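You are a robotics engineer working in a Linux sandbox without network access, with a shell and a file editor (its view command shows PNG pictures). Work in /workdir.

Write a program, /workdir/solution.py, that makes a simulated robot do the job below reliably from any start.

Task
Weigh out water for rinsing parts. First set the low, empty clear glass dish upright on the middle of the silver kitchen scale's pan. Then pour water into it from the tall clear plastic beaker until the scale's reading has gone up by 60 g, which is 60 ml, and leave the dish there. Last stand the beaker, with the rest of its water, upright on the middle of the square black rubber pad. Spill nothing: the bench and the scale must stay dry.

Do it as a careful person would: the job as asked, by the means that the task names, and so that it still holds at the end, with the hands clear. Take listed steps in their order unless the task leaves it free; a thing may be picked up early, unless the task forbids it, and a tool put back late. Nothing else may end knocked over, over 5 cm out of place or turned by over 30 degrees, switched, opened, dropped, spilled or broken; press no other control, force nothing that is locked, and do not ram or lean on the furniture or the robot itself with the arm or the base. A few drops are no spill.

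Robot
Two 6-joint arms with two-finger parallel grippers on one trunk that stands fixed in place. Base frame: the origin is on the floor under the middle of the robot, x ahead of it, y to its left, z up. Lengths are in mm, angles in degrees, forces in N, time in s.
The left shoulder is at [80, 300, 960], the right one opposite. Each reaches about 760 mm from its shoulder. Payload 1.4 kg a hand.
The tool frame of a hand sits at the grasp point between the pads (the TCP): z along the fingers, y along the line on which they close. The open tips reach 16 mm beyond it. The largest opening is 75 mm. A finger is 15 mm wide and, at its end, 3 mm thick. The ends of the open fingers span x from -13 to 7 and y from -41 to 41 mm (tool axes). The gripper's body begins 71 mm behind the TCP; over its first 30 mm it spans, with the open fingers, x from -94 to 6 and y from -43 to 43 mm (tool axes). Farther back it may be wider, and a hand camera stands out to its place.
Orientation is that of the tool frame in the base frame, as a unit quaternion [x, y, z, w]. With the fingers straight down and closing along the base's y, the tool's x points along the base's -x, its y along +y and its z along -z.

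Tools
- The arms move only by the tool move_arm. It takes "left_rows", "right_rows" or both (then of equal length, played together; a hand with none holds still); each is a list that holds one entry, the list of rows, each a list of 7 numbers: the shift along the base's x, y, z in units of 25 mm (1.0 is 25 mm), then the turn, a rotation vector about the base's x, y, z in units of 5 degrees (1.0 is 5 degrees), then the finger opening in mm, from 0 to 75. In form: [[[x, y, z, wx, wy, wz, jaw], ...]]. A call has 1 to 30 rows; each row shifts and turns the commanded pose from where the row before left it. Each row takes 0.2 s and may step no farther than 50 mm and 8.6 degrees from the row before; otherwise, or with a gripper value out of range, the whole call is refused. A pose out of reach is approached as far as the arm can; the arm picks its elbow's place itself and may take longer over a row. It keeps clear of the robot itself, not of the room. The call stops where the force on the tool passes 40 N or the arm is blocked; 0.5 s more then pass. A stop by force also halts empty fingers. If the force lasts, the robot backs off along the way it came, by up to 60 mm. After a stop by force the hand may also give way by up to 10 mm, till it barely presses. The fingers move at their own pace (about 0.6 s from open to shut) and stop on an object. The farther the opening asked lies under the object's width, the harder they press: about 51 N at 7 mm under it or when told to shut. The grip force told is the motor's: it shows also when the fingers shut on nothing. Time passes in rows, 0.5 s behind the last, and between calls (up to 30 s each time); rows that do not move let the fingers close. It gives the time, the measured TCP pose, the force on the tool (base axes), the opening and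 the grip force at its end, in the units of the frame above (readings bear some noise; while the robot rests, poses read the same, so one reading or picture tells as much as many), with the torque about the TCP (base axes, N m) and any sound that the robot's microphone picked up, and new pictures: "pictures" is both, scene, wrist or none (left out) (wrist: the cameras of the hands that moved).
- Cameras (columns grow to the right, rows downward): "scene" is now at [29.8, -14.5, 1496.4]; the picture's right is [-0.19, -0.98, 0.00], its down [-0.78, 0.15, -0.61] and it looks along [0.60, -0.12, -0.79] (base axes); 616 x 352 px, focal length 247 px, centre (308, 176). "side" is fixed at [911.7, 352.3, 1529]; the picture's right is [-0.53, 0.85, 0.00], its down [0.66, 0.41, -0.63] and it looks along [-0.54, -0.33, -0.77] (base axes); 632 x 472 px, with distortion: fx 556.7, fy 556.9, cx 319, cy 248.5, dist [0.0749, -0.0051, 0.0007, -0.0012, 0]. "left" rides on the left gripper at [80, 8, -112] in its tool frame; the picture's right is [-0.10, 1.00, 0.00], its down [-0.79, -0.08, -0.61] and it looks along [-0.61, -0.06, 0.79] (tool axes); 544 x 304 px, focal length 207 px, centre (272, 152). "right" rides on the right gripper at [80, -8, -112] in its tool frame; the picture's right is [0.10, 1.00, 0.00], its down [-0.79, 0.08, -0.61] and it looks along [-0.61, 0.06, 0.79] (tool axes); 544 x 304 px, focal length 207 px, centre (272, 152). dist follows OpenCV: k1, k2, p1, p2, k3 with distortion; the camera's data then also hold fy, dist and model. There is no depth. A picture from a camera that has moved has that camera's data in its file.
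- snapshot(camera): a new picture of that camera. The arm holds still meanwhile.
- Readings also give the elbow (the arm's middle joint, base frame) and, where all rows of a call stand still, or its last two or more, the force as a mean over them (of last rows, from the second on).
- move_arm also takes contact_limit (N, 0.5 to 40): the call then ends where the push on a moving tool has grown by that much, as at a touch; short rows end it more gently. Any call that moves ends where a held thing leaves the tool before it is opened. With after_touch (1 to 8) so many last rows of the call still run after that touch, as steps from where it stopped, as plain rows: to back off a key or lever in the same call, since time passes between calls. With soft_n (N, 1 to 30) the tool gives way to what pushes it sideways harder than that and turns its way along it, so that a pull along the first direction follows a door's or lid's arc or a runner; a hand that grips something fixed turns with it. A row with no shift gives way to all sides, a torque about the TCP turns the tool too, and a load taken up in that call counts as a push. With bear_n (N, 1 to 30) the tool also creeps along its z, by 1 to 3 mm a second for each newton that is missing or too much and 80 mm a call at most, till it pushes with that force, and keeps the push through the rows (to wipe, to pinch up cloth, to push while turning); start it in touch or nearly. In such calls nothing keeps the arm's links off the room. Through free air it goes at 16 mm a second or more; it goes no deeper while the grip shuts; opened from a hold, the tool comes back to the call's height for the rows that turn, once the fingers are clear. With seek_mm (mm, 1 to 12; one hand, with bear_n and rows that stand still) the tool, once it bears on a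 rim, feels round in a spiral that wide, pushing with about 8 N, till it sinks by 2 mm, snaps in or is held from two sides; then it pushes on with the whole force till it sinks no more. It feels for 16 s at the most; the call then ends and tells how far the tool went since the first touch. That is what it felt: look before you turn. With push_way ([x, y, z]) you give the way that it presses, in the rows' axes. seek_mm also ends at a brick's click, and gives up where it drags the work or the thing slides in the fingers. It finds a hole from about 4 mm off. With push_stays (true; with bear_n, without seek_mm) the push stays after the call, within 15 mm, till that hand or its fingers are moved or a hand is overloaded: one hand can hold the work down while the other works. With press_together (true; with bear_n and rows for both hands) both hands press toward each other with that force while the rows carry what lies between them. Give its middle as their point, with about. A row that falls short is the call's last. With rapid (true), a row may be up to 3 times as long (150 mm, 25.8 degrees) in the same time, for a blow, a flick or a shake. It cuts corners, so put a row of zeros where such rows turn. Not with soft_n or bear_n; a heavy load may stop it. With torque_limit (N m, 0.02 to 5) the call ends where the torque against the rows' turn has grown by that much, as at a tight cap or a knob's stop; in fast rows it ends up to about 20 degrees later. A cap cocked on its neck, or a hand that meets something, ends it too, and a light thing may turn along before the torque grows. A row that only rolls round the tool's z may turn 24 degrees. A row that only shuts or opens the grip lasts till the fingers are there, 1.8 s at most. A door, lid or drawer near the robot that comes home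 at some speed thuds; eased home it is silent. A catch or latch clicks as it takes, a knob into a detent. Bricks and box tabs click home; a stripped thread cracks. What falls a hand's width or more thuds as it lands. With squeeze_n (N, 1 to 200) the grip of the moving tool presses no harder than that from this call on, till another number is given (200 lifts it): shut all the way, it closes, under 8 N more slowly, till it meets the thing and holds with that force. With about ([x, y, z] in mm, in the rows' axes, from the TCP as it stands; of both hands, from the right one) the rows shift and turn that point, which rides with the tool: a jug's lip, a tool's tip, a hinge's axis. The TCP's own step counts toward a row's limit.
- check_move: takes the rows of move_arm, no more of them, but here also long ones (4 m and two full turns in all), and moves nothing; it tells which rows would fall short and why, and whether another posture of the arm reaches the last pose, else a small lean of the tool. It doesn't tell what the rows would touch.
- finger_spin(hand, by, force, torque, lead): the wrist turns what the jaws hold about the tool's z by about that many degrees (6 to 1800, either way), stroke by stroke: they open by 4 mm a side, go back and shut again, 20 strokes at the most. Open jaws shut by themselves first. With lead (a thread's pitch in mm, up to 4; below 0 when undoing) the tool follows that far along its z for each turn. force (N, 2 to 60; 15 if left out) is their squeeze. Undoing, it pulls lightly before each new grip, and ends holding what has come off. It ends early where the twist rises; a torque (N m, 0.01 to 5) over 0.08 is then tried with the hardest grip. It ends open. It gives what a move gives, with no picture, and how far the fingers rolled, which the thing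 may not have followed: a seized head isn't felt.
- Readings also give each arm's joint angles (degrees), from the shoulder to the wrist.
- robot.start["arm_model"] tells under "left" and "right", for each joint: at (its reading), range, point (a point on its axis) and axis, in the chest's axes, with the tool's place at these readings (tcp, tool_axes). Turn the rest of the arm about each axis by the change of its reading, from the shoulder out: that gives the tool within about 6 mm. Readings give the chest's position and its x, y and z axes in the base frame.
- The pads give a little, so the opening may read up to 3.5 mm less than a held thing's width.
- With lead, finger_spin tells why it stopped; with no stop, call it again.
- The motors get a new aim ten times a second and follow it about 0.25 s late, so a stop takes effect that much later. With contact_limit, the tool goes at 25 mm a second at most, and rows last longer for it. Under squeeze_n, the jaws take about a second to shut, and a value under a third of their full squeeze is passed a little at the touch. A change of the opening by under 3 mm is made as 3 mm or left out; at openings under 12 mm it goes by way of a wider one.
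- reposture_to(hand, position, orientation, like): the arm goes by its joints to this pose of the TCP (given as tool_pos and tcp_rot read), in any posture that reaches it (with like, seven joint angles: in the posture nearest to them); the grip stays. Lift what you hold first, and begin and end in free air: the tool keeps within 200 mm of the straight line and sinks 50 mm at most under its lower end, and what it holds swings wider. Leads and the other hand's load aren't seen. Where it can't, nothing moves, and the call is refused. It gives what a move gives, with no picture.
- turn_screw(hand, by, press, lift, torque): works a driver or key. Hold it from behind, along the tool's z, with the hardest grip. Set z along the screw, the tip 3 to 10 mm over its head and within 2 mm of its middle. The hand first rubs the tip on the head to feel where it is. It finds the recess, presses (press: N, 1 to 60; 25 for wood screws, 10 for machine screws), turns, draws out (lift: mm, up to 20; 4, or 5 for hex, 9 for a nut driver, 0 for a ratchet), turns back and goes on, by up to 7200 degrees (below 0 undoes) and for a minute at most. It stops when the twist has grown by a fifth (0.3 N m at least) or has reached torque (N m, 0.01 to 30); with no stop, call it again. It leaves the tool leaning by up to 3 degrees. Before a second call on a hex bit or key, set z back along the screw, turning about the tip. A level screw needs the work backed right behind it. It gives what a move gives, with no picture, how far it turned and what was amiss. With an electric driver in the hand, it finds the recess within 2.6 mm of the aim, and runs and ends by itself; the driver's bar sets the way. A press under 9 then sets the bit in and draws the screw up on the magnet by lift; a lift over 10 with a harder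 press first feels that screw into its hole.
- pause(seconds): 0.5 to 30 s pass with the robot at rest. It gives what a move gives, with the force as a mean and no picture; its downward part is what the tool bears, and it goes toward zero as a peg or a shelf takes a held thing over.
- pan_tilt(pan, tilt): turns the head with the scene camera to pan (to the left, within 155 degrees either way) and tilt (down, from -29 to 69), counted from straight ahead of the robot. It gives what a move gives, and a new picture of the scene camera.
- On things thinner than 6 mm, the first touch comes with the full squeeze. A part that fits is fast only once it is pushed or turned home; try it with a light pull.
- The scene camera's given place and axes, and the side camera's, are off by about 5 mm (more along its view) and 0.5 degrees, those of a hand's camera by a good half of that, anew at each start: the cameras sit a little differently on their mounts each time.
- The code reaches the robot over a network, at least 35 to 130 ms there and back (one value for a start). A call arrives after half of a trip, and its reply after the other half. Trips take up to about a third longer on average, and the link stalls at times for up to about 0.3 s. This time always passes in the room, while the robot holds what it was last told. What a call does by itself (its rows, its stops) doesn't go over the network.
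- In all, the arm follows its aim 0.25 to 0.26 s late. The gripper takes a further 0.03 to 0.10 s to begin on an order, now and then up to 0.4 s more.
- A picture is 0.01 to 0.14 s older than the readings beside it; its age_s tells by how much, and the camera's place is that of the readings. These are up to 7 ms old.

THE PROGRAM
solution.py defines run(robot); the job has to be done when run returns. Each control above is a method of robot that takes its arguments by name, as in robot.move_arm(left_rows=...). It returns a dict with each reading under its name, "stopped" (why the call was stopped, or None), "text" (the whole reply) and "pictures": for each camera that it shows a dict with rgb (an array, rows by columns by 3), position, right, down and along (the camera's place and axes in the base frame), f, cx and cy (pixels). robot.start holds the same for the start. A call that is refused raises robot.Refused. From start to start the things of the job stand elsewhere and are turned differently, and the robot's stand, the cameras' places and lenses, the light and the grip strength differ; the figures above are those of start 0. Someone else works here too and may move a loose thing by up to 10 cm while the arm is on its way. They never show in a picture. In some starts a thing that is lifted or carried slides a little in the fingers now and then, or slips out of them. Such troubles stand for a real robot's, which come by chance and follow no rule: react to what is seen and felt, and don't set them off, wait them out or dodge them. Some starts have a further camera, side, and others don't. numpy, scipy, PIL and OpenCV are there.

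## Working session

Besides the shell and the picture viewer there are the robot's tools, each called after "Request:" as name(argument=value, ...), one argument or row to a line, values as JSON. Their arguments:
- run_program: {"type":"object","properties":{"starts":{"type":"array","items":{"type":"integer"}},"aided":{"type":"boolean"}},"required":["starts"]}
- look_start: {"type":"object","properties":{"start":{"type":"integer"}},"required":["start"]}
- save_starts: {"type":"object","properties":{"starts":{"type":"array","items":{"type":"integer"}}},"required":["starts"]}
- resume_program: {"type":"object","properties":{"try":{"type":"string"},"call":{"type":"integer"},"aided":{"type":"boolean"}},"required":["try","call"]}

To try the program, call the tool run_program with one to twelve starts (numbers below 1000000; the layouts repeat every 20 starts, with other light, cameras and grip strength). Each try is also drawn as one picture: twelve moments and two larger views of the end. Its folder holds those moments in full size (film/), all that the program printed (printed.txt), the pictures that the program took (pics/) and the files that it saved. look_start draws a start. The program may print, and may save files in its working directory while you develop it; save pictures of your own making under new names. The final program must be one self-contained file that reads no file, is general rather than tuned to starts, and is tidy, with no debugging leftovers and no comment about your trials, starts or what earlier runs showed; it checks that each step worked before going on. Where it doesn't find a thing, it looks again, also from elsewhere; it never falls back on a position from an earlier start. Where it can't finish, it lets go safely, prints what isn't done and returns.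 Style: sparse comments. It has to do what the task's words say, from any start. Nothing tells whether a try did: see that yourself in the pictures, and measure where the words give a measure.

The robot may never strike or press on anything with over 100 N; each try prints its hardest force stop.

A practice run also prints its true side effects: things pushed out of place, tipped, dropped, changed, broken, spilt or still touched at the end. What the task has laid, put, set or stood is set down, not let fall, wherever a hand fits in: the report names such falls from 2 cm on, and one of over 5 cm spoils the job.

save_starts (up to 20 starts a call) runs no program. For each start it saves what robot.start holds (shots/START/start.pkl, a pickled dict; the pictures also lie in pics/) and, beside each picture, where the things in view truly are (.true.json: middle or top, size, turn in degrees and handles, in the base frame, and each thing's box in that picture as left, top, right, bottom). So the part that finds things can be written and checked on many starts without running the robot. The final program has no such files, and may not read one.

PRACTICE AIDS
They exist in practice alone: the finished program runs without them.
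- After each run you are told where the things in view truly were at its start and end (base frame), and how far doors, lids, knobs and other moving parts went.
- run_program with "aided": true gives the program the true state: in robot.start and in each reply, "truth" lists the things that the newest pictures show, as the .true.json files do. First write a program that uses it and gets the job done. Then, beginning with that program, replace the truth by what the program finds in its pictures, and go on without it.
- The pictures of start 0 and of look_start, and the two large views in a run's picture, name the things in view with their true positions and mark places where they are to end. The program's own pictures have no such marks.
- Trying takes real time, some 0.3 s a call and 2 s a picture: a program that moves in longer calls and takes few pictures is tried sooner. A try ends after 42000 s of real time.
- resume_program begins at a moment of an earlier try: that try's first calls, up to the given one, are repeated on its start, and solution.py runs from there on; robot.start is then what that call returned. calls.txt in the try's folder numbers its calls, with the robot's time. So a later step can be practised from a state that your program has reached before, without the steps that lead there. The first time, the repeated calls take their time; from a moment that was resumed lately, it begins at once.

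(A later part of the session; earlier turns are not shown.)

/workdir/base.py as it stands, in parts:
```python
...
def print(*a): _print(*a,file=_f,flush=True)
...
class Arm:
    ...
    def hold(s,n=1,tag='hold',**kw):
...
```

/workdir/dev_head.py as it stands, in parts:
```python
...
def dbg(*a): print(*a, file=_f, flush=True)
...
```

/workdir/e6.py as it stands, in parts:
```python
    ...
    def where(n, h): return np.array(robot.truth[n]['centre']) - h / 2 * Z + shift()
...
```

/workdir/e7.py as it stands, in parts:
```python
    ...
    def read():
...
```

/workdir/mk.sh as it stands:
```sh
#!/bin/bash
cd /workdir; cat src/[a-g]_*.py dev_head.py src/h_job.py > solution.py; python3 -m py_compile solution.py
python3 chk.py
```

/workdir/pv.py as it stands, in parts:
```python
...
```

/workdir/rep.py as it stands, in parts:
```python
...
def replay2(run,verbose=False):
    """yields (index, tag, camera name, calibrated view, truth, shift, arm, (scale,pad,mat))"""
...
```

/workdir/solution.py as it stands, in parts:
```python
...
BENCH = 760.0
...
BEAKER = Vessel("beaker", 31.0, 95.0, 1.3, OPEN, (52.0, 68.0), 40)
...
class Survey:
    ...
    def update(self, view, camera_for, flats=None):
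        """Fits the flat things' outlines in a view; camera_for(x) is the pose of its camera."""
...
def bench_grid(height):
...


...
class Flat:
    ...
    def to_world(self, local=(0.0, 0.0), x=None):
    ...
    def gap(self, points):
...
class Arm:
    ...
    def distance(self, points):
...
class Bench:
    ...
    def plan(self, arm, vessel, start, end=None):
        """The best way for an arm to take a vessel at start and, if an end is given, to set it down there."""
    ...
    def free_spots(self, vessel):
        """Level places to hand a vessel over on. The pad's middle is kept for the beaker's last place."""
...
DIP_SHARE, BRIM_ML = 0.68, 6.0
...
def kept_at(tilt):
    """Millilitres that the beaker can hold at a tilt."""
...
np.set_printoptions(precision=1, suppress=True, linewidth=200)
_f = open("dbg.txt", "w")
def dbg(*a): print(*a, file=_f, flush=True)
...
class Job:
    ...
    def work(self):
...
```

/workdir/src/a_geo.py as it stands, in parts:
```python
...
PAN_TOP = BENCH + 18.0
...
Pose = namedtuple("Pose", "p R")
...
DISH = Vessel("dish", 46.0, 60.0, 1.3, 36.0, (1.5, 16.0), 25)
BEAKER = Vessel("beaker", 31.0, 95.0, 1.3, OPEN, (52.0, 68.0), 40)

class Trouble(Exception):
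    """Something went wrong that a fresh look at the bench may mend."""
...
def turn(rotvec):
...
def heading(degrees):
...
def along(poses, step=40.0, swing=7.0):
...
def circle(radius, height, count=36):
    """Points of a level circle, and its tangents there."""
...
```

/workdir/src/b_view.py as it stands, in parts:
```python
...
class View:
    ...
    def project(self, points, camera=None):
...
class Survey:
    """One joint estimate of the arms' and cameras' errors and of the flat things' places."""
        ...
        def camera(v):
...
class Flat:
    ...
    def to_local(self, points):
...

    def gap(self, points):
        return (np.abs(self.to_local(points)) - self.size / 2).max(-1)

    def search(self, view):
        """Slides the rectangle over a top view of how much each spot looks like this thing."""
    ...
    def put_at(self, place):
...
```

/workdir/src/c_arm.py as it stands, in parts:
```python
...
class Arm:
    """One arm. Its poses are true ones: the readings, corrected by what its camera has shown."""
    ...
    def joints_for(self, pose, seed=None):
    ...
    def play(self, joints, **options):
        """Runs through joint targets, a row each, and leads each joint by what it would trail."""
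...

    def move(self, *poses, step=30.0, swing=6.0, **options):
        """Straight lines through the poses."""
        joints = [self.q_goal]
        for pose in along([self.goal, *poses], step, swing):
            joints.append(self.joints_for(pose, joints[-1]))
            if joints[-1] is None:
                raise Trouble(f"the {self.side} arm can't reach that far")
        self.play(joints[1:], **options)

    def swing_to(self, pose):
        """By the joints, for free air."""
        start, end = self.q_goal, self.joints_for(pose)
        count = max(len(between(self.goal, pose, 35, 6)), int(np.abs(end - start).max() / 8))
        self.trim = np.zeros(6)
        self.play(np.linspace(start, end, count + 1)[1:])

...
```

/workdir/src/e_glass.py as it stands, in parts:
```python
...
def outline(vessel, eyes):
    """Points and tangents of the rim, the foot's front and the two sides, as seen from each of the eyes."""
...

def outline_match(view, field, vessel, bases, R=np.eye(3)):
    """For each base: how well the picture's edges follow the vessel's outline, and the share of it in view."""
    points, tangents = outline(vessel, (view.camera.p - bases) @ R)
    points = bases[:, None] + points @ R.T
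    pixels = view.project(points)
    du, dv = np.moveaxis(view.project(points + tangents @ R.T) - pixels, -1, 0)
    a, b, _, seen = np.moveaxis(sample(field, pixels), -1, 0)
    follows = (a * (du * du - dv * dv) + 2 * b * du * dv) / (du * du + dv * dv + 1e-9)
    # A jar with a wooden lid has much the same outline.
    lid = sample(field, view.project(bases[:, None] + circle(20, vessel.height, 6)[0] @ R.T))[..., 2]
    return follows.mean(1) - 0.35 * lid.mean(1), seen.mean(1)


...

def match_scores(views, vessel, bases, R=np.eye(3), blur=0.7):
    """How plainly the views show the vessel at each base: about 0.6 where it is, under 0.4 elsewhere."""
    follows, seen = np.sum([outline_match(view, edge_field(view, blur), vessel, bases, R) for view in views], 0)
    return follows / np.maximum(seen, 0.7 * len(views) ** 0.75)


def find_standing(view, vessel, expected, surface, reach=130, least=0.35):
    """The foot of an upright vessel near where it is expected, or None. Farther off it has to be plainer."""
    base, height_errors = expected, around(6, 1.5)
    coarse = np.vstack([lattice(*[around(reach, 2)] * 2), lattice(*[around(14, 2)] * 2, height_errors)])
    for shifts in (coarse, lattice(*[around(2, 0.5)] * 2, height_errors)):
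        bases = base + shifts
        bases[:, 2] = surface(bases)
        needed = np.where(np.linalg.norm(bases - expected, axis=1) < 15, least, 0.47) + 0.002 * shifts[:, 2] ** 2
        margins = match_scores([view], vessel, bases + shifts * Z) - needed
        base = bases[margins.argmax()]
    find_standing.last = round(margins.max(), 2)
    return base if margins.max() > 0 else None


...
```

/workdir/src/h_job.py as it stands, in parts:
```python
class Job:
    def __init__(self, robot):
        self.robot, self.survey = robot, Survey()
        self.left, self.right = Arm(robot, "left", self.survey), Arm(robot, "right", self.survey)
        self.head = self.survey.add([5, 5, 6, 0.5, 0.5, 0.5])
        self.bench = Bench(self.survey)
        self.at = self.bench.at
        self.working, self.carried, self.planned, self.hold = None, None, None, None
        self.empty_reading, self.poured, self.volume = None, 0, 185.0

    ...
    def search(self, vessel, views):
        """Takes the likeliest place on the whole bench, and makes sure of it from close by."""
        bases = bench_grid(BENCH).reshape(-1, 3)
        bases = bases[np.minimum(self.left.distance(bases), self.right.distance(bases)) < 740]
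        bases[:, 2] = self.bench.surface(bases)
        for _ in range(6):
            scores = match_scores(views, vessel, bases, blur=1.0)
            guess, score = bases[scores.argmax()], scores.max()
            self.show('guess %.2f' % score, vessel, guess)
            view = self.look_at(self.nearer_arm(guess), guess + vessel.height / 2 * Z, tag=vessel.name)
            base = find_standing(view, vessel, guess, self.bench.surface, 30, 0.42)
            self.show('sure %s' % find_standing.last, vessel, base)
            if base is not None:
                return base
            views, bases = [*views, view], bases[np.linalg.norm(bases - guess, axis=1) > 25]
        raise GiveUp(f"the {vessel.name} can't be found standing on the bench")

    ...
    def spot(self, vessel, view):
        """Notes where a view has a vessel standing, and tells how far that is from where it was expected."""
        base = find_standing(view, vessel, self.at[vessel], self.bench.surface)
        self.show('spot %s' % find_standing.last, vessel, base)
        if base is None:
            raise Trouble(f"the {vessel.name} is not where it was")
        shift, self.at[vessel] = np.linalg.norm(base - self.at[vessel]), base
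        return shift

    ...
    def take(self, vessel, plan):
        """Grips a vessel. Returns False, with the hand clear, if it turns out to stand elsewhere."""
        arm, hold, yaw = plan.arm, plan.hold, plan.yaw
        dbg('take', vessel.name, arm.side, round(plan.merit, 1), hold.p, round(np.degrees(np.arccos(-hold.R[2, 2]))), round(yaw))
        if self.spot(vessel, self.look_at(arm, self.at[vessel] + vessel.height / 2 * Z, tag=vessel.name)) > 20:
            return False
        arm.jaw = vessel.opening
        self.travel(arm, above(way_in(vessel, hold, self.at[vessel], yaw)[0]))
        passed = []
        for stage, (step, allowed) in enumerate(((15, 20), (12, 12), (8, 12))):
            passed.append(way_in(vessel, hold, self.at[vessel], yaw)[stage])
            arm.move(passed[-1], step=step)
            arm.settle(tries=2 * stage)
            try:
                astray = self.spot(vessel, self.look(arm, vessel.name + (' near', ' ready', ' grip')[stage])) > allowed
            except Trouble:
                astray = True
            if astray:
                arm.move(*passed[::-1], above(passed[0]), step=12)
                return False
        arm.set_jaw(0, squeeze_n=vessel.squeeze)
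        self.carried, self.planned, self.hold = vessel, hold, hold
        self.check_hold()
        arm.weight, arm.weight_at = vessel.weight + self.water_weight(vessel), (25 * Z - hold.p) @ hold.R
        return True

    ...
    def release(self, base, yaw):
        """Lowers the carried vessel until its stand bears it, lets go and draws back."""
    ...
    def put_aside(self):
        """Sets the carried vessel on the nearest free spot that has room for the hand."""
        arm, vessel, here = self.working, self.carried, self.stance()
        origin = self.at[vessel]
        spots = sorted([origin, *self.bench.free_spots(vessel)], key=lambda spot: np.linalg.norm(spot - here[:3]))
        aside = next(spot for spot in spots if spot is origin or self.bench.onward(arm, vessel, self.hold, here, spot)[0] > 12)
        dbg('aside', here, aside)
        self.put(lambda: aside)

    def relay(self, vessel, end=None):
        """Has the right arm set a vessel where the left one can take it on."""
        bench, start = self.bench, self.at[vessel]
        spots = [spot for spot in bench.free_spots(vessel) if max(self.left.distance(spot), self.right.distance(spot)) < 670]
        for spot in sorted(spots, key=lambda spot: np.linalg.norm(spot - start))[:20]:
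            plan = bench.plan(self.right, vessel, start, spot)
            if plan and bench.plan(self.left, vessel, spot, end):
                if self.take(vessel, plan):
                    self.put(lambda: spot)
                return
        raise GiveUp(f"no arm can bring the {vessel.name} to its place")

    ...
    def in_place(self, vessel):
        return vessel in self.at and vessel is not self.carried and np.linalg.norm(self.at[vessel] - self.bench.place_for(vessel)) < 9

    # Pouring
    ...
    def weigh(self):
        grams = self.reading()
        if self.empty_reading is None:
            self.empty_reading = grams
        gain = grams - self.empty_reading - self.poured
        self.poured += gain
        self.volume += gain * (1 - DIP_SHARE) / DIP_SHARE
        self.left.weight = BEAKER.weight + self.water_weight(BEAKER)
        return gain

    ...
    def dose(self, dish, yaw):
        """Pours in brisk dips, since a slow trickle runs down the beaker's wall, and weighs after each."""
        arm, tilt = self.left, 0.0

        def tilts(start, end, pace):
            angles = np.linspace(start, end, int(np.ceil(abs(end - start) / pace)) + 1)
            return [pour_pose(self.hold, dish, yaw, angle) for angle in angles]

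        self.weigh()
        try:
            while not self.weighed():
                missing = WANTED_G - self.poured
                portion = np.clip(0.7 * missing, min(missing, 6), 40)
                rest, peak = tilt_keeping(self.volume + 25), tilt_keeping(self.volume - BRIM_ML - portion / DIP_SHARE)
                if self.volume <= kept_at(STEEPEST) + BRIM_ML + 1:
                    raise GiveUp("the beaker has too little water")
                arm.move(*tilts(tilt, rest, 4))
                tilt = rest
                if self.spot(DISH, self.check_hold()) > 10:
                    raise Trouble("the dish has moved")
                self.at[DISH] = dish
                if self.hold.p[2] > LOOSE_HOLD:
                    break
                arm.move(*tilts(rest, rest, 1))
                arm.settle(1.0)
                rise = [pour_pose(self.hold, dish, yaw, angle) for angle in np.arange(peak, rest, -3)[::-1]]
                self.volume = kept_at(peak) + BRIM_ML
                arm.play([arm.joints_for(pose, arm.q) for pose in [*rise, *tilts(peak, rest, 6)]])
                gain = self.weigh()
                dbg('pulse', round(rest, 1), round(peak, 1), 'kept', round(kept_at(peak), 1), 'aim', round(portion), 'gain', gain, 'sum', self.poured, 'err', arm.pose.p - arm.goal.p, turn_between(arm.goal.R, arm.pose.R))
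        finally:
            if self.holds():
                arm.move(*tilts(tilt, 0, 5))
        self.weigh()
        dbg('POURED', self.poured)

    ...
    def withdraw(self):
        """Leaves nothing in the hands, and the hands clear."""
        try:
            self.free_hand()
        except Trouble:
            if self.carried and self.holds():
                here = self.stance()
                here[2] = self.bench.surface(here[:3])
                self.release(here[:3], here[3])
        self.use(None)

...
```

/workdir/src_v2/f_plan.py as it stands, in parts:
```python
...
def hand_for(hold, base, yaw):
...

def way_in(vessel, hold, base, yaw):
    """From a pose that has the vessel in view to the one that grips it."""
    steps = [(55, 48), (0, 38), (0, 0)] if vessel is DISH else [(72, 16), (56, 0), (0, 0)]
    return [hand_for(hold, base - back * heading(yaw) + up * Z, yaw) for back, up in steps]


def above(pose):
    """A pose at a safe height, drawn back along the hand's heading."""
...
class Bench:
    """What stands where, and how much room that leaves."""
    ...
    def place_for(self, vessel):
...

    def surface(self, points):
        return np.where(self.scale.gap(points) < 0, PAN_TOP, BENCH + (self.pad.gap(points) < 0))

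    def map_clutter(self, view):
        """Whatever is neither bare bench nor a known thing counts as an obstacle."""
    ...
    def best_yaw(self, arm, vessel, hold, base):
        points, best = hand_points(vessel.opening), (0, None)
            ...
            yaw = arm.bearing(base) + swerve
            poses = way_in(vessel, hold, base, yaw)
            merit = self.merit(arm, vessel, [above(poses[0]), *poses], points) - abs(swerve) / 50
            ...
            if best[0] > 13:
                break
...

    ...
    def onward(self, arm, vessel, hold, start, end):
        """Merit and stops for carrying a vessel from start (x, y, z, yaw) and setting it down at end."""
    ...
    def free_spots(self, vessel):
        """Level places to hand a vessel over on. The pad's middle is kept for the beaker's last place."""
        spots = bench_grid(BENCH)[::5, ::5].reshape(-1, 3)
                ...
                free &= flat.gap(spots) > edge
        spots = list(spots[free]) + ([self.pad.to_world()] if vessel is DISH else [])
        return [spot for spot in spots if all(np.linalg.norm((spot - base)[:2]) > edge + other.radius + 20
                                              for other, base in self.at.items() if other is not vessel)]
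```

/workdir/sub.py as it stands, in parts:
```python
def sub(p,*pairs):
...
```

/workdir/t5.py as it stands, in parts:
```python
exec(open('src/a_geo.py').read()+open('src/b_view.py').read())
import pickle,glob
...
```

```bash
cd /workdir && cat > rot.py <<'E'
# rot.py run : hand tilt (from level hold) vs true beaker tilt per call
import pickle,sys,numpy as np
from scipy.spatial.transform import Rotation as Ro
np.set_printoptions(precision=1,suppress=True,linewidth=200)
st,log=pickle.load(open(sys.argv[1]+'/log.pkl','rb')); R0=None; prev=None
for i,(t,n,kw,r) in enumerate(log):
    if 'left_rows' in kw and 55<r['left_gripper_width']<66:
        b=[x for x in r['truth'] if 'beaker' in x['name']]
        R=Ro.from_quat(r['left_tcp_rot'])
        if R0 is None: R0=R; up=R.inv().apply([0,0,1])
        ht=np.degrees(np.arccos(R.apply(up)[2].clip(-1,1)))
        if b: print(i+1,len(kw['left_rows'][0]),r['clock'],'hand',round(ht),'true',b[0]['tilt'],b[0]['yaw'],'w',r['left_gripper_width'],r['left_grasp_force'],'in hand',R.inv().apply(np.array(b[0]['centre'])-r['left_tool_pos']))
E
python3 rot.py runs/018_start109; python3 pv.py runs/018_start109 3 0.75 'beaker held' >/dev/null; grep 'beaker .* held' runs/018_start109/dbg.txt | cut -d' ' -f2 | tr '\n' ' '
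```

```text
65 3 83.8 hand 0 true 0 18.0 w 61.9 35.9 in hand [5.4 5.7 6.9]
67 5 85.8 hand 1 true 0 18.0 w 61.9 35.8 in hand [7.1 6.6 7.5]
69 10 88.8 hand 0 true 2 33.0 w 61.4 33.1 in hand [4.1 2.8 4.7]
71 10 91.7 hand 0 true 2 43.0 w 61.4 32.5 in hand [2.  1.  4.4]
73 10 94.6 hand 0 true 2 59.0 w 61.4 32.2 in hand [0.8 0.8 3.4]
75 10 97.5 hand 1 true 4 33.0 w 60.6 29.4 in hand [0.5 1.4 1.6]
83 9 110.3 hand 29 true 27 29.0 w 60.6 41.7 in hand [2.4 2.1 2.4]
85 1 111.7 hand 30 true 27 29.0 w 60.6 41.7 in hand [2.2 2.5 2. ]
86 1 112.4 hand 29 true 27 29.0 w 60.6 41.8 in hand [2.2 1.9 2.2]
87 18 116.7 hand 30 true 27 30.0 w 60.4 40.7 in hand [0.9 0.6 1.5]
92 7 121.5 hand 52 true 49 20.0 w 60.4 40.5 in hand [1.8 1.7 2.8]
94 1 122.8 hand 52 true 49 20.0 w 60.4 40.5 in hand [2.3 1.1 3.5]
95 1 123.6 hand 52 true 49 20.0 w 60.4 41.0 in hand [-0.3 -0.5  3.8]
96 1 124.4 hand 53 true 49 20.0 w 60.4 41.0 in hand [1.3 1.9 3.2]
97 1 125.2 hand 53 true 50 20.0 w 60.4 40.4 in hand [0.3 1.6 2.3]
98 1 125.9 hand 52 true 49 20.0 w 60.4 40.3 in hand [0.3 1.8 2.5]
99 12 128.9 hand 53 true 50 19.0 w 60.4 40.6 in hand [-0.9  0.1  2.8]
106 4 134.6 hand 63 true 60 13.0 w 60.4 40.6 in hand [0.9 1.3 3.1]
108 1 136.1 hand 64 true 60 12.0 w 60.4 40.7 in hand [-2.2  0.4  2.8]
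109 1 136.9 hand 63 true 60 13.0 w 60.4 40.5 in hand [-1.6 -0.8  3.2]
110 1 137.7 hand 64 true 60 12.0 w 60.4 40.8 in hand [-2.3 -0.2  3.2]
111 1 138.5 hand 63 true 60 13.0 w 60.4 40.3 in hand [1.7 0.8 3.6]
112 1 139.3 hand 64 true 60 12.0 w 60.4 40.3 in hand [-0.9 -0.7  3.7]
113 10 142.1 hand 64 true 61 13.0 w 60.4 40.5 in hand [-0.8  0.6  3.5]
118 3 146.1 hand 69 true 66 9.0 w 60.4 40.1 in hand [1.2 2.6 3.9]
120 1 147.6 hand 69 true 66 9.0 w 60.4 40.1 in hand [1.3 2.  3.1]
121 1 148.5 hand 69 true 66 8.0 w 60.4 40.4 in hand [1.  2.5 3.5]
122 1 149.3 hand 69 true 66 8.0 w 60.4 40.0 in hand [0.9 1.8 3.5]
123 1 150.1 hand 69 true 66 8.0 w 60.4 40.5 in hand [0.5 0.5 3.9]
124 1 150.8 hand 69 true 66 8.0 w 60.4 40.4 in hand [1.1 1.  4.1]
125 7 152.9 hand 69 true 66 7.0 w 60.4 39.9 in hand [-1.2  0.2  3.2]
130 2 156.8 hand 70 true 67 7.0 w 60.4 39.6 in hand [1.  1.8 4. ]
132 1 158.2 hand 70 true 67 7.0 w 60.4 40.2 in hand [0.7 1.3 3.9]
133 1 159.0 hand 71 true 67 7.0 w 60.4 39.9 in hand [-1.6  0.1  3.1]
134 1 159.8 hand 70 true 67 7.0 w 60.4 40.5 in hand [-1.2 -0.3  4.1]
135 1 160.6 hand 70 true 67 6.0 w 60.4 40.1 in hand [0.3 0.9 4.3]
136 1 161.4 hand 71 true 67 7.0 w 60.4 40.5 in hand [-1.4  0.1  3.5]
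137 6 163.2 hand 71 true 68 7.0 w 60.4 40.2 in hand [-1.9 -0.6  3.5]
142 15 169.7 hand 2 true 10 35.0 w 60.2 39.2 in hand [0.1 1.1 0.3]
149 5 180.9 hand 1 true 12 35.0 w 60.0 38.7 in hand [ 0.1 -0.  -0.2]
151 9 183.7 hand 1 true 15 65.0 w 60.0 38.3 in hand [-1.4  2.5 -0.7]
153 9 186.4 hand 1 true 15 50.0 w 60.0 38.6 in hand [-0.6  3.4  0.4]
154 1 187.2 hand 0 true 14 50.0 w 60.0 38.8 in hand [-0.9  3.7 -0.4]
156 8 189.8 hand 0 true 14 39.0 w 60.0 38.4 in hand [0.4 3.6 0.5]
158 11 193.0 hand 0 true 14 39.0 w 60.0 37.7 in hand [0.2 4.4 1. ]
159 1 193.8 hand 0 true 14 39.0 w 60.0 38.1 in hand [0.7 3.3 1. ]
161 4 195.6 hand 1 true 14 39.0 w 60.0 38.4 in hand [0.5 4.8 1.3]
162 2 196.6 hand 1 true 14 39.0 w 60.0 38.3 in hand [-0.3  4.3  1.2]
66 68 70 72 74 76 84 93 107 119 131 150 152 155 157 160 
```

```bash
cd /workdir && python3 pv.py runs/018_start109 2 1.0 66@130,0,420,304 76@130,0,420,304 150@130,0,420,304 160@130,0,420,304
```

```text
(no output)
```

View /workdir/v/a.png

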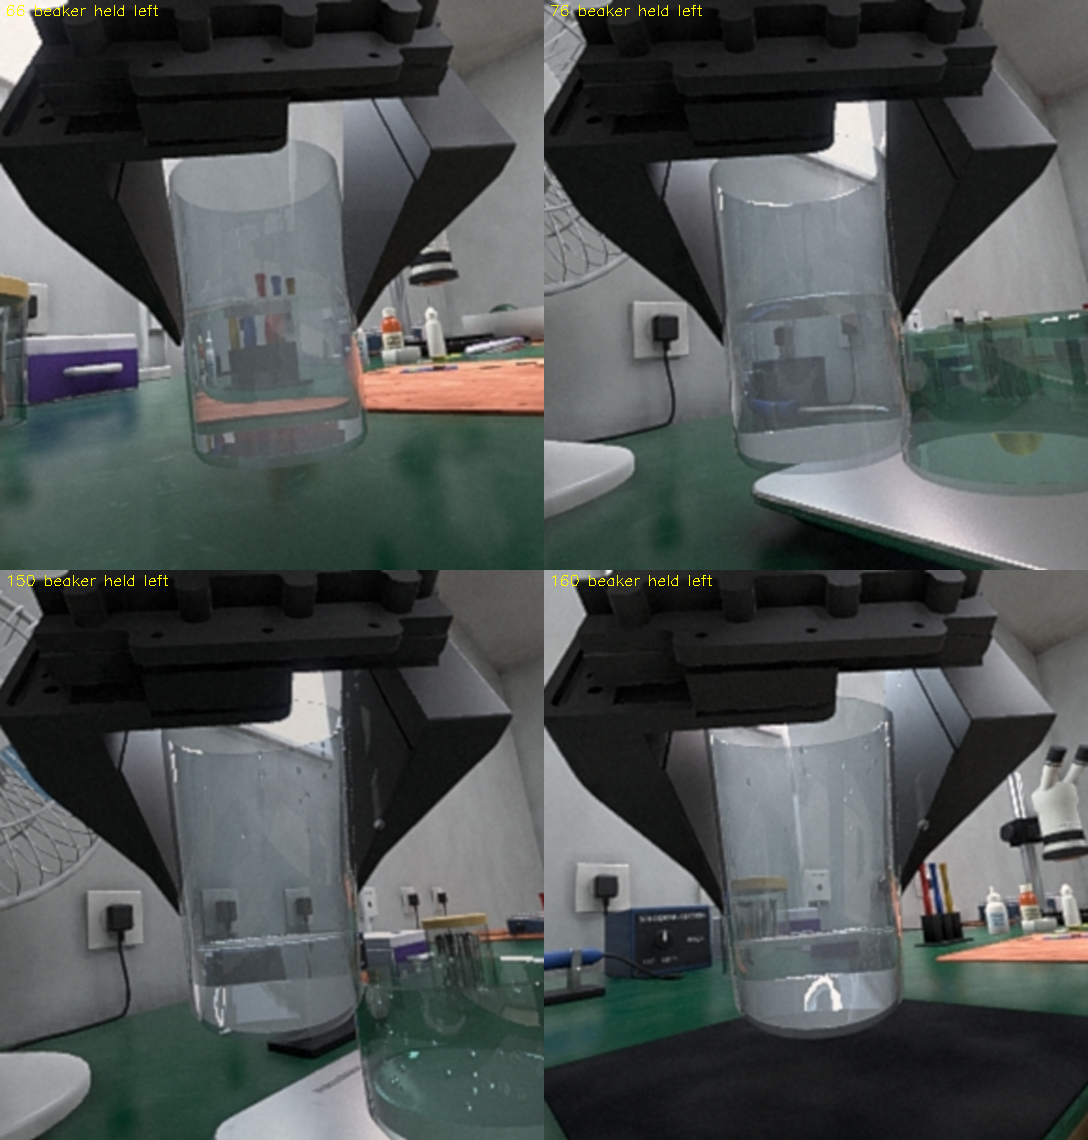

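```bash
cd /workdir && cat > rot2.py <<'E'
import pickle,sys,numpy as np,re
from scipy.spatial.transform import Rotation as Ro
np.set_printoptions(precision=1,suppress=True,linewidth=200)
rows=[]
for run in sys.argv[1:]:
    st,log=pickle.load(open(run+'/log.pkl','rb')); seq=[]
    for i,(t,n,kw,r) in enumerate(log):
        if 'left_rows' in kw:
            b=[x for x in r['truth'] if 'beaker' in x['name']]
            if 55<r['left_gripper_width']<66 and b:
                R=Ro.from_quat(r['left_tcp_rot']); z=R.apply([0,0,1]); y=R.apply([0,1,0])
                seq.append((i+1,abs(y[2])<0.08,b[0]['tilt'],(b[0]['yaw']-np.degrees(np.arctan2(z[1],z[0])))%360,r['left_gripper_width']))
            elif seq and r['left_gripper_width']>70:
                if any(not s[1] for s in seq): break
                seq=[]
    if not seq: continue
    lev=[s for s in seq if s[1]]; k=next((j for j,s in enumerate(seq) if not s[1]),0)
    m=re.search(r'beaker %d held .*? \[(.*?)\] .* err \[(.*?)\]'%(seq[0][0]+1),open(run+'/dbg.txt').read())
    rows.append((lev[-1][2],run[5:],'rel yaw',round(seq[0][3]),round(seq[k-1][3]),round(lev[-1][3]),'tilt pre',seq[k-1][2],'w',seq[0][4],seq[k-1][4],lev[-1][4],m and m[1]))
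for r in sorted(rows): print(*r)
E
python3 rot2.py runs/01[3678]_start*
```

```text
0 013_start2 rel yaw 256 255 256 tilt pre 1 w 61.7 61.6 61.5 -1.  -1.5 64. 
0 013_start7 rel yaw 283 283 284 tilt pre 1 w 61.2 61.2 61.2  1.5  0.5 65. 
0 017_start114 rel yaw 106 105 105 tilt pre 1 w 61.0 61.0 61.0 -2. -2. 53.
0 017_start116 rel yaw 75 76 76 tilt pre 0 w 60.9 60.9 60.8  0.  0. 54.
1 016_start3 rel yaw 27 27 28 tilt pre 1 w 61.0 61.0 61.0 -2. -1. 52.
1 016_start4 rel yaw 170 170 170 tilt pre 0 w 62.0 62.0 61.7 -2.  1. 54.
1 016_start6 rel yaw 349 348 349 tilt pre 0 w 62.2 62.2 62.2 -2.  0. 53.
1 017_start111 rel yaw 117 118 118 tilt pre 0 w 62.0 62.0 62.0 -2. -1. 53.
1 017_start115 rel yaw 299 300 299 tilt pre 1 w 61.9 61.9 61.7 -2. -2. 54.
1 017_start117 rel yaw 28 27 27 tilt pre 1 w 61.2 61.2 61.0 -4.  0. 50.
1 017_start118 rel yaw 248 248 248 tilt pre 1 w 62.2 62.2 61.8 -4. -1. 53.
1 018_start112 rel yaw 110 111 109 tilt pre 0 w 61.6 61.6 61.5 -4. -1. 54.
3 013_start5 rel yaw 315 309 308 tilt pre 2 w 62.2 61.4 61.0 -5.5 -1.  60.5
3 016_start1 rel yaw 273 272 280 tilt pre 0 w 61.9 61.9 60.7 -2.  0. 50.
3 018_start119 rel yaw 40 44 46 tilt pre 2 w 62.0 61.2 60.5 -4. -1. 50.
6 017_start108 rel yaw 313 312 309 tilt pre 1 w 61.2 61.2 60.5 -4. -1. 49.
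6 017_start119 rel yaw 39 42 48 tilt pre 2 w 61.8 61.6 60.5 -4.  0. 51.
8 017_start109 rel yaw 66 69 76 tilt pre 2 w 61.9 61.6 60.8 -2. -1. 55.
11 017_start110 rel yaw 135 136 127 tilt pre 0 w 62.3 62.3 61.0 -2.  0. 61.
12 017_start113 rel yaw 340 336 334 tilt pre 2 w 61.6 61.2 60.8 -2.  0. 52.
14 018_start109 rel yaw 66 73 77 tilt pre 4 w 61.9 60.6 60.0 -4.  0. 50.
```

```bash
cd /workdir && cat t15.py; grep -E 'take beaker|beaker .* held' runs/017_start113/dbg.txt | head -8 | cut -c1-130;  grep -E 'take beaker|beaker .* held' runs/013_start2/dbg.txt | head -8 | cut -c1-130
```

```text
from load import *
import json
def setup(s):
    st=pickle.load(open(f'shots/{s}/start.pkl','rb')); T={}
    for f in glob.glob(f'shots/{s}/pics/*.true.json')+glob.glob(f'shots/{s}/*.true.json'):
        j=json.load(open(f)); j=j if isinstance(j,list) else j.get('things',j)
        for t in j: T[t['name']]=t
    S=Survey(); rb=types.SimpleNamespace(start=st); a=Arm(rb,'left',S); r=Arm(rb,'right',S); b=Bench(S); v=View(st['pictures']['scene'],True)
    pan=np.array(T['kitchen scale pan']['top']); pad=T['black rubber pad']
    b.scale.put_at([pan[0]-18,pan[1],0,0]); b.pad.put_at([*pad['centre'][:2],(pad['yaw']+45)%90-45,0]); b.mat.put_at([pan[0]-113,pan[1]-528,0,0])
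    b.at[DISH]=np.r_[T['glass rinsing dish']['centre'][:2],BENCH]; b.at[BEAKER]=np.r_[T['plastic water beaker']['centre'][:2],BENCH]; b.map_clutter(v); b.clutter_gap[:]=100
    return a,r,b
if __name__=='__main__':
  H=[(66,63,0),(64,58,0),(62,53,0),(60,49,0),(62,53,6)]
  for s in range(20):
    a,r,b=setup(s); b.at[DISH]=dish=b.pan; o=''
    for p,h,d in H:
        hold=Pose(np.array([d,0,h],float),tool_turn(0,p)); m=b.best_yaw(a,BEAKER,hold,b.at[BEAKER])[0]; mp=b.best_yaw(a,BEAKER,hold,b.pad.to_world())[0]
        sl,yaw=max((a.least_slack([pour_pose(hold,dish,y,t) for t in(0,50,85)]),y) for y in a.bearing(dish)-np.arange(10,31,5))
        pts=hand_points(62); room=[b.room(q.p+pts@q.R.T,BEAKER) for q in (pour_pose(hold,dish,yaw,t) for t in(0,30,50,60,70,80))]
        o+=f' | {m:4.1f} {mp:4.1f} {sl:2.0f} {min(room):4.1f}@{np.argmin(room)}'
    print(f'{s:2d}',o)
take beaker right 13.4 [ 0.  0. 53.] 62 7
beaker 62 held 0.53 0.23 [-2.  0. 53.] w 61.9 off [ 0.9  1.  -0. ] [ 566.3 -242.2  760.2] err [ 0.6  1.3 -0.3] tilt 0
beaker 64 held 0.54 0.19 [-4.  1. 54.] w 61.9 off [ 1.3  0.1 -0.6] [ 568.8 -243.9  794.3] err [ 3.2  0.7 -0.2] tilt 0
beaker 67 held 0.45 0.21 [-4.  0. 54.] w 61.9 off [-1.2  0.9 -0.5] [ 479.6 -218.5  795.6] err [2.6 0.9 0.1] tilt 0
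beaker 71 held 0.45 0.26 [-4. -1. 54.] w 61.9 off [-0.3  0.7 -0.6] [ 479.  -218.5  771.4] err [ 2.   0.9 -0.1] tilt 0
take beaker left 14.0 [ 0.  0. 53.] 62 -51
beaker 91 held 0.53 0.2 [-2.  0. 52.] w 61.6 off [ 0.7 -0.5 -0.8] [ 480.1 -220.9  759.7] err [ 4.2 -1.6 -0.8] tilt 0
beaker 94 held 0.49 0.15 [-2.  0. 54.] w 61.6 off [-0.1 -1.3  3.1] [ 479.4 -221.6  796.5] err [ 4.4 -2.3  0. ] tilt 0
take beaker right 14.0 [ 0.  0. 63.] 66 3
beaker 96 held 0.58 [ 0.5 -0.5 63. ] w 62.4 off [ 0.4 -0.6  0.1] [ 542.9 -274.   760.3] err [-0.4  1.3 -0.2] tilt 0
beaker 98 held 0.51 [-0.5  0.5 63.5] w 62.4 off [ 0.2 -0.2 -0.2] [ 543.5 -274.4  795.3] err [2.1 0.9 0.8] tilt 0
beaker 100 held 0.56 [ 0.   0.  62.5] w 62.4 off [0.5 1.1 1.2] [ 581.3 -165.1  798.3] err [-0.2  3.2 -0.2] tilt 0
beaker 102 held 0.47 [ 0. -1. 64.] w 62.4 off [ 0.4 -1.1  3.4] [620.1 -60.1 797.9] err [-0.3  4.1 -0.6] tilt 0
beaker 108 held 0.49 [ 0.5  0.  63.5] w 62.4 off [0.2 1.5 1.4] [620.2 -59.6 773.9] err [-1.2  3.6  1.4] tilt 0
take beaker left 13.6 [ 0.  0. 63.] 66 -15
beaker 127 held 0.44 [ 1.   0.5 62.5] w 61.3 off [ 0.8  0.3 -0. ] [620.9 -59.9 759.9] err [ 1.  -0.2 -0.6] tilt 0
```

```bash
cd /workdir && cat > rj.py <<'E'
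# replays a run's own solution.py on its logged replies; returns (namespace, job) at the end or at call `upto`
import pickle,os,sys,numpy as np
class Stop(BaseException): pass
def replay_job(run,upto=10**9):
    st,log=pickle.load(open(run+'/log.pkl','rb')); ns={}
    exec(open(run+'/solution.py').read().replace('open("dbg.txt", "w")','open("/dev/null","w")'),ns)
    class R:
        start=st; Refused=type('Refused',(Exception,),{}); n=0
        def __getattr__(s,name):
            def call(**kw):
                if s.n>=min(upto,len(log)): raise Stop
                s.n+=1; assert log[s.n-1][1]==name,(s.n,name,log[s.n-1][1]); return log[s.n-1][3]
            return call
    job=ns['Job'](ns['Spy'](R()))
    try: job.work()
    except (Stop,ns['GiveUp']) as e: print('ended',repr(e))
    return ns,job
E
cat > t20.py <<'E'
from rj import *
import cv2
ns,job=replay_job('runs/018_start113'); globals().update({k:v for k,v in ns.items() if not k.startswith('__')})
b=job.bench; start=job.at[BEAKER]; print(start,b.front,b.pad.to_world(),job.left.errors,job.right.errors)
for s in b.free_spots(BEAKER):
    dl,dr=job.left.distance(s),job.right.distance(s)
    if max(dl,dr)<720: p=b.plan(job.right,BEAKER,start,s); q=b.plan(job.left,BEAKER,s); print(s,round(dl),round(dr),p and round(p.merit,1),q and round(q.merit,1))
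im=np.clip(b.clutter_gap*3,0,255).astype(np.uint8); im=cv2.cvtColor(im,8); g=bench_grid(BENCH)
for f,c in((b.scale,(200,0,0)),(b.pad,(0,0,200)),(b.mat,(0,150,200))): im[f.gap(g)<0]=c
for s in b.free_spots(BEAKER): im[int((s[0]-280)/4),int((s[1]+760)/4)]=(0,255,0)
cv2.imwrite('v/a.png',cv2.resize(im[::-1,::-1],None,fx=2.5,fy=2.5,interpolation=0))
E
python3 t20.py
```

```text
ended GiveUp('no arm can bring the beaker to its place')
[ 566.  -242.5  760. ] 432.0 [507.5 -97.  761. ] [-1.1  0.9 -0.6  2.7 -1.3 -0.4  1.  -1.   1.   0.6 -2.7 -2.  -0.  -0.   0.2] [ 0.8  0.8 -0.5  0.3  0.9 -2.2 -1.5  1.8  3.5  2.1  1.5 -2.8 -0.1 -0.2 -0. ]
[ 500. -260.  760.] 712 442 13.4 14.0
[ 500. -240.  760.] 697 444 13.6 14.0
[ 500. -220.  760.] 681 447 13.6 14.0
[500. 220. 760.] 447 681 14.0 13.6
[500. 240. 760.] 444 697 14.0 13.6
[500. 260. 760.] 442 712 14.0 13.4
[ 520. -240.  760.] 709 464 14.0 14.0
[ 520. -220.  760.] 694 467 14.0 14.0
[520. 220. 760.] 467 694 14.0 14.0
[520. 240. 760.] 464 709 14.0 14.0
[ 540. -220.  760.] 708 487 14.0 14.0
[540. 220. 760.] 487 708 14.0 14.0
[ 640. -120.  760.] 716 607 14.0 13.8
[ 640. -100.  760.] 705 614 14.0 13.6
[640. -80. 760.] 694 621 14.0 13.6
[640. -60. 760.] 683 628 14.0 13.4
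[660. -80. 760.] 710 639 14.0 13.6
[660. -60. 760.] 700 646 14.0 13.4
[680. -60. 760.] 717 665 14.0 None
[680. -40. 760.] 707 672 14.0 10.6
```

View /workdir/v/a.png

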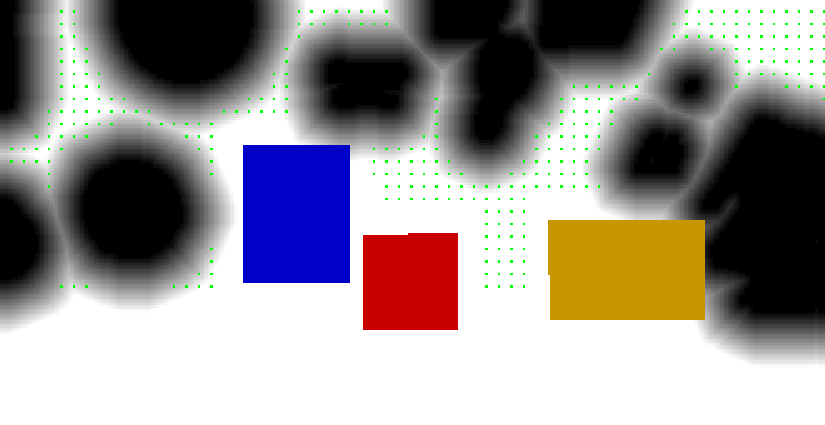

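```bash
cd /workdir && python3 - <<'E'
from sub import sub
sub('src/a_geo.py',('(52.0, 68.0), 40)','(52.0, 68.0), 30)'))
sub('src/b_view.py',
('''    def gap(self, points):
''','''    def nearest(self, points):
        return self.to_world(self.to_local(points).clip(-self.size / 2, self.size / 2))

    def gap(self, points):
'''))
sub('src/c_arm.py',
('''    def move(self, *poses, step=30.0, swing=6.0, **options):
        """Straight lines through the poses."""
        joints = [self.q_goal]
        for pose in along([self.goal, *poses], step, swing):
            joints.append(self.joints_for(pose, joints[-1]))
            if joints[-1] is None:
                raise Trouble(f"the {self.side} arm can't reach that far")
        self.play(joints[1:], **options)
''','''    def joints_along(self, poses, seed=None):
        joints = [seed]
        for pose in poses:
            joints.append(self.joints_for(pose, joints[-1]))
            if joints[-1] is None:
                raise Trouble(f"the {self.side} arm can't reach that far")
        return joints[1:]

    def follow(self, poses):
        self.play(self.joints_along(poses, self.q_goal))

    def move(self, *poses, step=30.0):
        """Straight lines through the poses."""
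        self.follow(along([self.goal, *poses], step, 6))
'''),
('start, end = self.q_goal, self.joints_for(pose)','start, end = self.q_goal, self.joints_along([pose])[0]'))
sub('src/e_glass.py',
('''def outline_match(view, field, vessel, bases, R=np.eye(3)):''','''def outline_match(view, field, vessel, bases, R):'''),
('''    points, tangents = outline(vessel, (view.camera.p - bases) @ R)
    points = bases[:, None] + points @ R.T
''','''    bases, to_world = bases[:, None], np.swapaxes(R, -1, -2)
    points, tangents = outline(vessel, ((view.camera.p - bases) @ R)[:, 0])
    points = bases + points @ to_world
'''),
('points + tangents @ R.T','points + tangents @ to_world'),
('view.project(bases[:, None] + circle(20, vessel.height, 6)[0] @ R.T)','view.project(bases + circle(20, vessel.height, 6)[0] @ to_world)'),
('def match_scores(views, vessel, bases, R=np.eye(3), blur=0.7):','def match_scores(views, vessel, bases, R, blur=0.7):'),
('def find_standing(view, vessel, expected, surface,','def find_standing(view, vessel, expected, resting,'),
('"""The foot of an upright vessel near','"""The foot of a vessel near'),
('''        bases = base + shifts
        bases[:, 2] = surface(bases)
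''','''        bases, leans = resting(vessel, base + shifts)
'''),
('bases + shifts * Z) - needed','bases + shifts * Z, leans) - needed'))
sub('src/f_plan.py',
('''def way_in(vessel, hold, base, yaw):
    """From a pose that has the vessel in view to the one that grips it."""
    steps = [(55, 48), (0, 38), (0, 0)] if vessel is DISH else [(72, 16), (56, 0), (0, 0)]
    return [hand_for(hold, base - back * heading(yaw) + up * Z, yaw) for back, up in steps]


''',''),
('''    def surface(self, points):
        return np.where(self.scale.gap(points) < 0, PAN_TOP, BENCH + (self.pad.gap(points) < 0))
''','''    def resting(self, vessel, points):
        """Poses of a vessel with its foot at these points: upright, or leaning on the scale's edge."""
        outward = (points - self.scale.nearest(points)) * [1, 1, 0]
        gap = np.linalg.norm(outward, axis=-1, keepdims=True)
        on_scale = gap < 1
        sine = (PAN_TOP - BENCH) / (vessel.radius + gap) * (~on_scale & (gap < vessel.radius - 5))
        height = np.where(on_scale, PAN_TOP, BENCH + (self.pad.gap(points) < 0)[..., None] + vessel.radius * sine)
        lean = np.degrees(np.arcsin(sine)) * np.cross(Z, outward) / np.maximum(gap, 1)
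        return Pose(points * [1, 1, 0] + height * Z, turn(lean))

    def way_in(self, vessel, hold, base, yaw):
        """From a pose that has the vessel in view to the one that grips it."""
        lean = self.resting(vessel, base).R
        steps = [(55, 48), (0, 38), (0, 0)] if vessel is DISH else [(72, 16), (56, 0), (0, 0)]
        hands = [hand_for(hold, up * Z - back * heading(yaw), yaw) for back, up in steps]
        return [Pose(base + lean @ hand.p, lean @ hand.R) for hand in hands]
'''),
('poses = way_in(vessel, hold, base, yaw)','poses = self.way_in(vessel, hold, base, yaw)'),
('''        """Level places to hand a vessel over on. The pad's middle is kept for the beaker's last place."""''',
 '''        """Level places to set a vessel down on for a while."""'''),
('''        spots = list(spots[free]) + ([self.pad.to_world()] if vessel is DISH else [])
        return [spot for spot in spots if all(np.linalg.norm((spot - base)[:2]) > edge + other.radius + 20
                                              for other, base in self.at.items() if other is not vessel)]
''','''        spots = np.vstack([spots[free], self.pad.to_world()])
        other = BEAKER if vessel is DISH else DISH
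        spots = spots[np.linalg.norm(spots - self.at[other], axis=1) > edge + other.radius + 20]
        return [*spots, self.at[vessel]] if self.scale.gap(self.at[vessel]) > edge else list(spots)
'''))
sub('src/h_job.py',
('self.empty_reading, self.poured, self.volume = None, 0, 185.0','self.begun, self.empty_reading, self.poured, self.volume = False, 0, 0, 165.0'),
('''        bases = bench_grid(BENCH).reshape(-1, 3)
        bases = bases[np.minimum(self.left.distance(bases), self.right.distance(bases)) < 740]
        bases[:, 2] = self.bench.surface(bases)
        for _ in range(6):
            scores = match_scores(views, vessel, bases, blur=1.0)
''','''        points = bench_grid(BENCH).reshape(-1, 3)
        points = points[np.minimum(self.left.distance(points), self.right.distance(points)) < 740]
        for _ in range(6):
            bases, leans = self.bench.resting(vessel, points)
            scores = match_scores(views, vessel, bases, leans, blur=1.0)
'''),
('self.bench.surface, 30, 0.42)','self.bench.resting, 30, 0.43)'),
('views, bases = [*views, view], bases[np','views, points = [*views, view], points[np'),
('self.at[vessel], self.bench.surface)','self.at[vessel], self.bench.resting)'),
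('above(way_in(vessel','above(self.bench.way_in(vessel'),
('passed.append(way_in(vessel','passed.append(self.bench.way_in(vessel'),
('''        origin = self.at[vessel]
        spots = sorted([origin, *self.bench.free_spots(vessel)], key=lambda spot: np.linalg.norm(spot - here[:3]))
        aside = next(spot for spot in spots if spot is origin or self.bench.onward(arm, vessel, self.hold, here, spot)[0] > 12)
''','''        spots = sorted(self.bench.free_spots(vessel), key=lambda spot: np.linalg.norm(spot - here[:3]))[:40]
        aside = max(spots, key=lambda spot: min(self.bench.onward(arm, vessel, self.hold, here, spot)[0], 12))
'''),
('''        spots = [spot for spot in bench.free_spots(vessel) if max(self.left.distance(spot), self.right.distance(spot)) < 670]
        for spot in sorted(spots, key=lambda spot: np.linalg.norm(spot - start))[:20]:
''','''
        def cost(spot):
            reach = max(self.left.distance(spot), self.right.distance(spot))
            # The pad is the beaker's last place, so it serves only where nothing else does.
            return 800 if vessel is BEAKER and bench.pad.gap(spot) < 0 else reach + 0.15 * np.linalg.norm(spot - start)

        for spot in sorted((spot for spot in bench.free_spots(vessel) if cost(spot) <= 800), key=cost):
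'''),
('''        return vessel in self.at and vessel is not self.carried and np.linalg.norm(self.at[vessel] - self.bench.place_for(vessel)) < 9
''','''        if vessel not in self.at or vessel is self.carried:
            return False
        return np.linalg.norm(self.at[vessel] - self.bench.place_for(vessel)) < (13 if vessel is DISH and self.begun else 9)
'''),
('''        if self.empty_reading is None:
            self.empty_reading = grams
        gain = grams - self.empty_reading - self.poured
''','''        if not self.begun:
            self.empty_reading = grams
        gain = grams - self.empty_reading - self.poured
        if gain < -2:
            raise Trouble("the scale's reading has dropped")
'''),
('''        self.weigh()
        try:
''','''        # Each new grip tips the beaker a little differently, so reckon with more water than it seemed to hold.
        self.volume += 20
        self.weigh()
        try:
'''),
('''                self.volume = kept_at(peak) + BRIM_ML
                arm.play([arm.joints_for(pose, arm.q) for pose in [*rise, *tilts(peak, rest, 6)]])
''','''                self.begun, self.volume = True, kept_at(peak) + BRIM_ML
                arm.follow([*rise, *tilts(peak, rest, 6)])
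'''),
('''                here[2] = self.bench.surface(here[:3])
                self.release(here[:3], here[3])
''','''                self.release(self.bench.resting(self.carried, here[:3]).p, here[3])
'''))
E
./mk.sh; cat > t21.py <<'E'
from rj import *
ns,job=replay_job('runs/018_start108',47)
# same state, new code
new={}; exec(open('solution.py').read().replace('open("dbg.txt", "w")','open("/dev/stdout","w")'),new)
st,log=pickle.load(open('runs/018_start108/log.pkl','rb'))
from rep import *
views=[(i,tag,v,T,shift,flats) for i,tag,cam,v,T,shift,arm,flats in replay2('runs/018_start108') if i>37]
b=Bench(Survey())
for f,g in zip((b.scale,b.pad,b.mat),views[-1][5]): f.put_at(g.survey.x[g.part])
print([(i,t) for i,t,*_ in views]); T=views[-1][3]; print(T['glass rinsing dish'],views[-1][4])
pts=bench_grid(BENCH).reshape(-1,3); bases,leans=b.resting(DISH,pts)
import time; t=time.time(); sc=match_scores([v for _,_,v,*_ in views[:4]],DISH,bases,leans,1.0); print(time.time()-t,sc.max(),bases[sc.argmax()])
for i,tag,v,*_ in views[:8]:
    r=find_standing(v,DISH,bases[sc.argmax()],b.resting,30,0.43); print(i,tag,r,find_standing.last, r is not None and r+b.resting(DISH,r).R@(30*Z))
rb=types.SimpleNamespace(start=st); b.at[DISH]=bases[sc.argmax()]; b.at[BEAKER]=np.array([484,-195,760.]); b.map_clutter(views[0][2])
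for side in ('left','right'):
    a=Arm(rb,side,Survey()); p=b.plan(a,DISH,b.at[DISH],b.pan); print(side,p and (p.merit,p.hold.p,np.degrees(np.arccos(-p.hold.R[2,2])),p.yaw))
E
sed -i '1,4d' t21.py; sed -i '1i import pickle' t21.py; python3 t21.py
```

```text
undefined set() attrs set()
unused ['state'] ['X']
[(41, 'scene'), (43, 'wide'), (45, 'wide'), (48, 'wide'), (50, 'beaker'), (52, 'dish'), (55, 'dish'), (58, 'dish'), (61, 'dish'), (64, 'dish'), (66, 'dish')]
{'name': 'glass rinsing dish', 'centre': [664.0, 27.0, 803.0], 'size': [92.0, 92.0, 60.0], 'yaw': -75.0, 'tilt': 21, 'foot_top_z': [755.0, 851.0]} [-2.2 -3.4  0. ]
2.96299409866333 0.49138505339080135 [660.   36.  776.1]
41 scene None -0.11 False
43 wide [660.   39.  777.1] 0.22 [659.8  27.9 804.9]
45 wide [659.   36.5 776.2] 0.25 [658.9  25.9 804.3]
48 wide [661.   32.  774.9] 0.23 [660.9  22.3 803.3]
50 beaker None -0.17 False
52 dish None -0.43 False
55 dish [658.5  37.  776.4] 0.25 [658.4  26.3 804.4]
58 dish None -0.43 False
left (13.84, array([ 0. , 43.5, 52. ]), np.float64(55.99999999999999), -15.764538551700124)
right (np.float64(13.15437726779982), array([ 0. , 43.5, 52. ]), np.float64(61.0), 29.24969896741838)
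```

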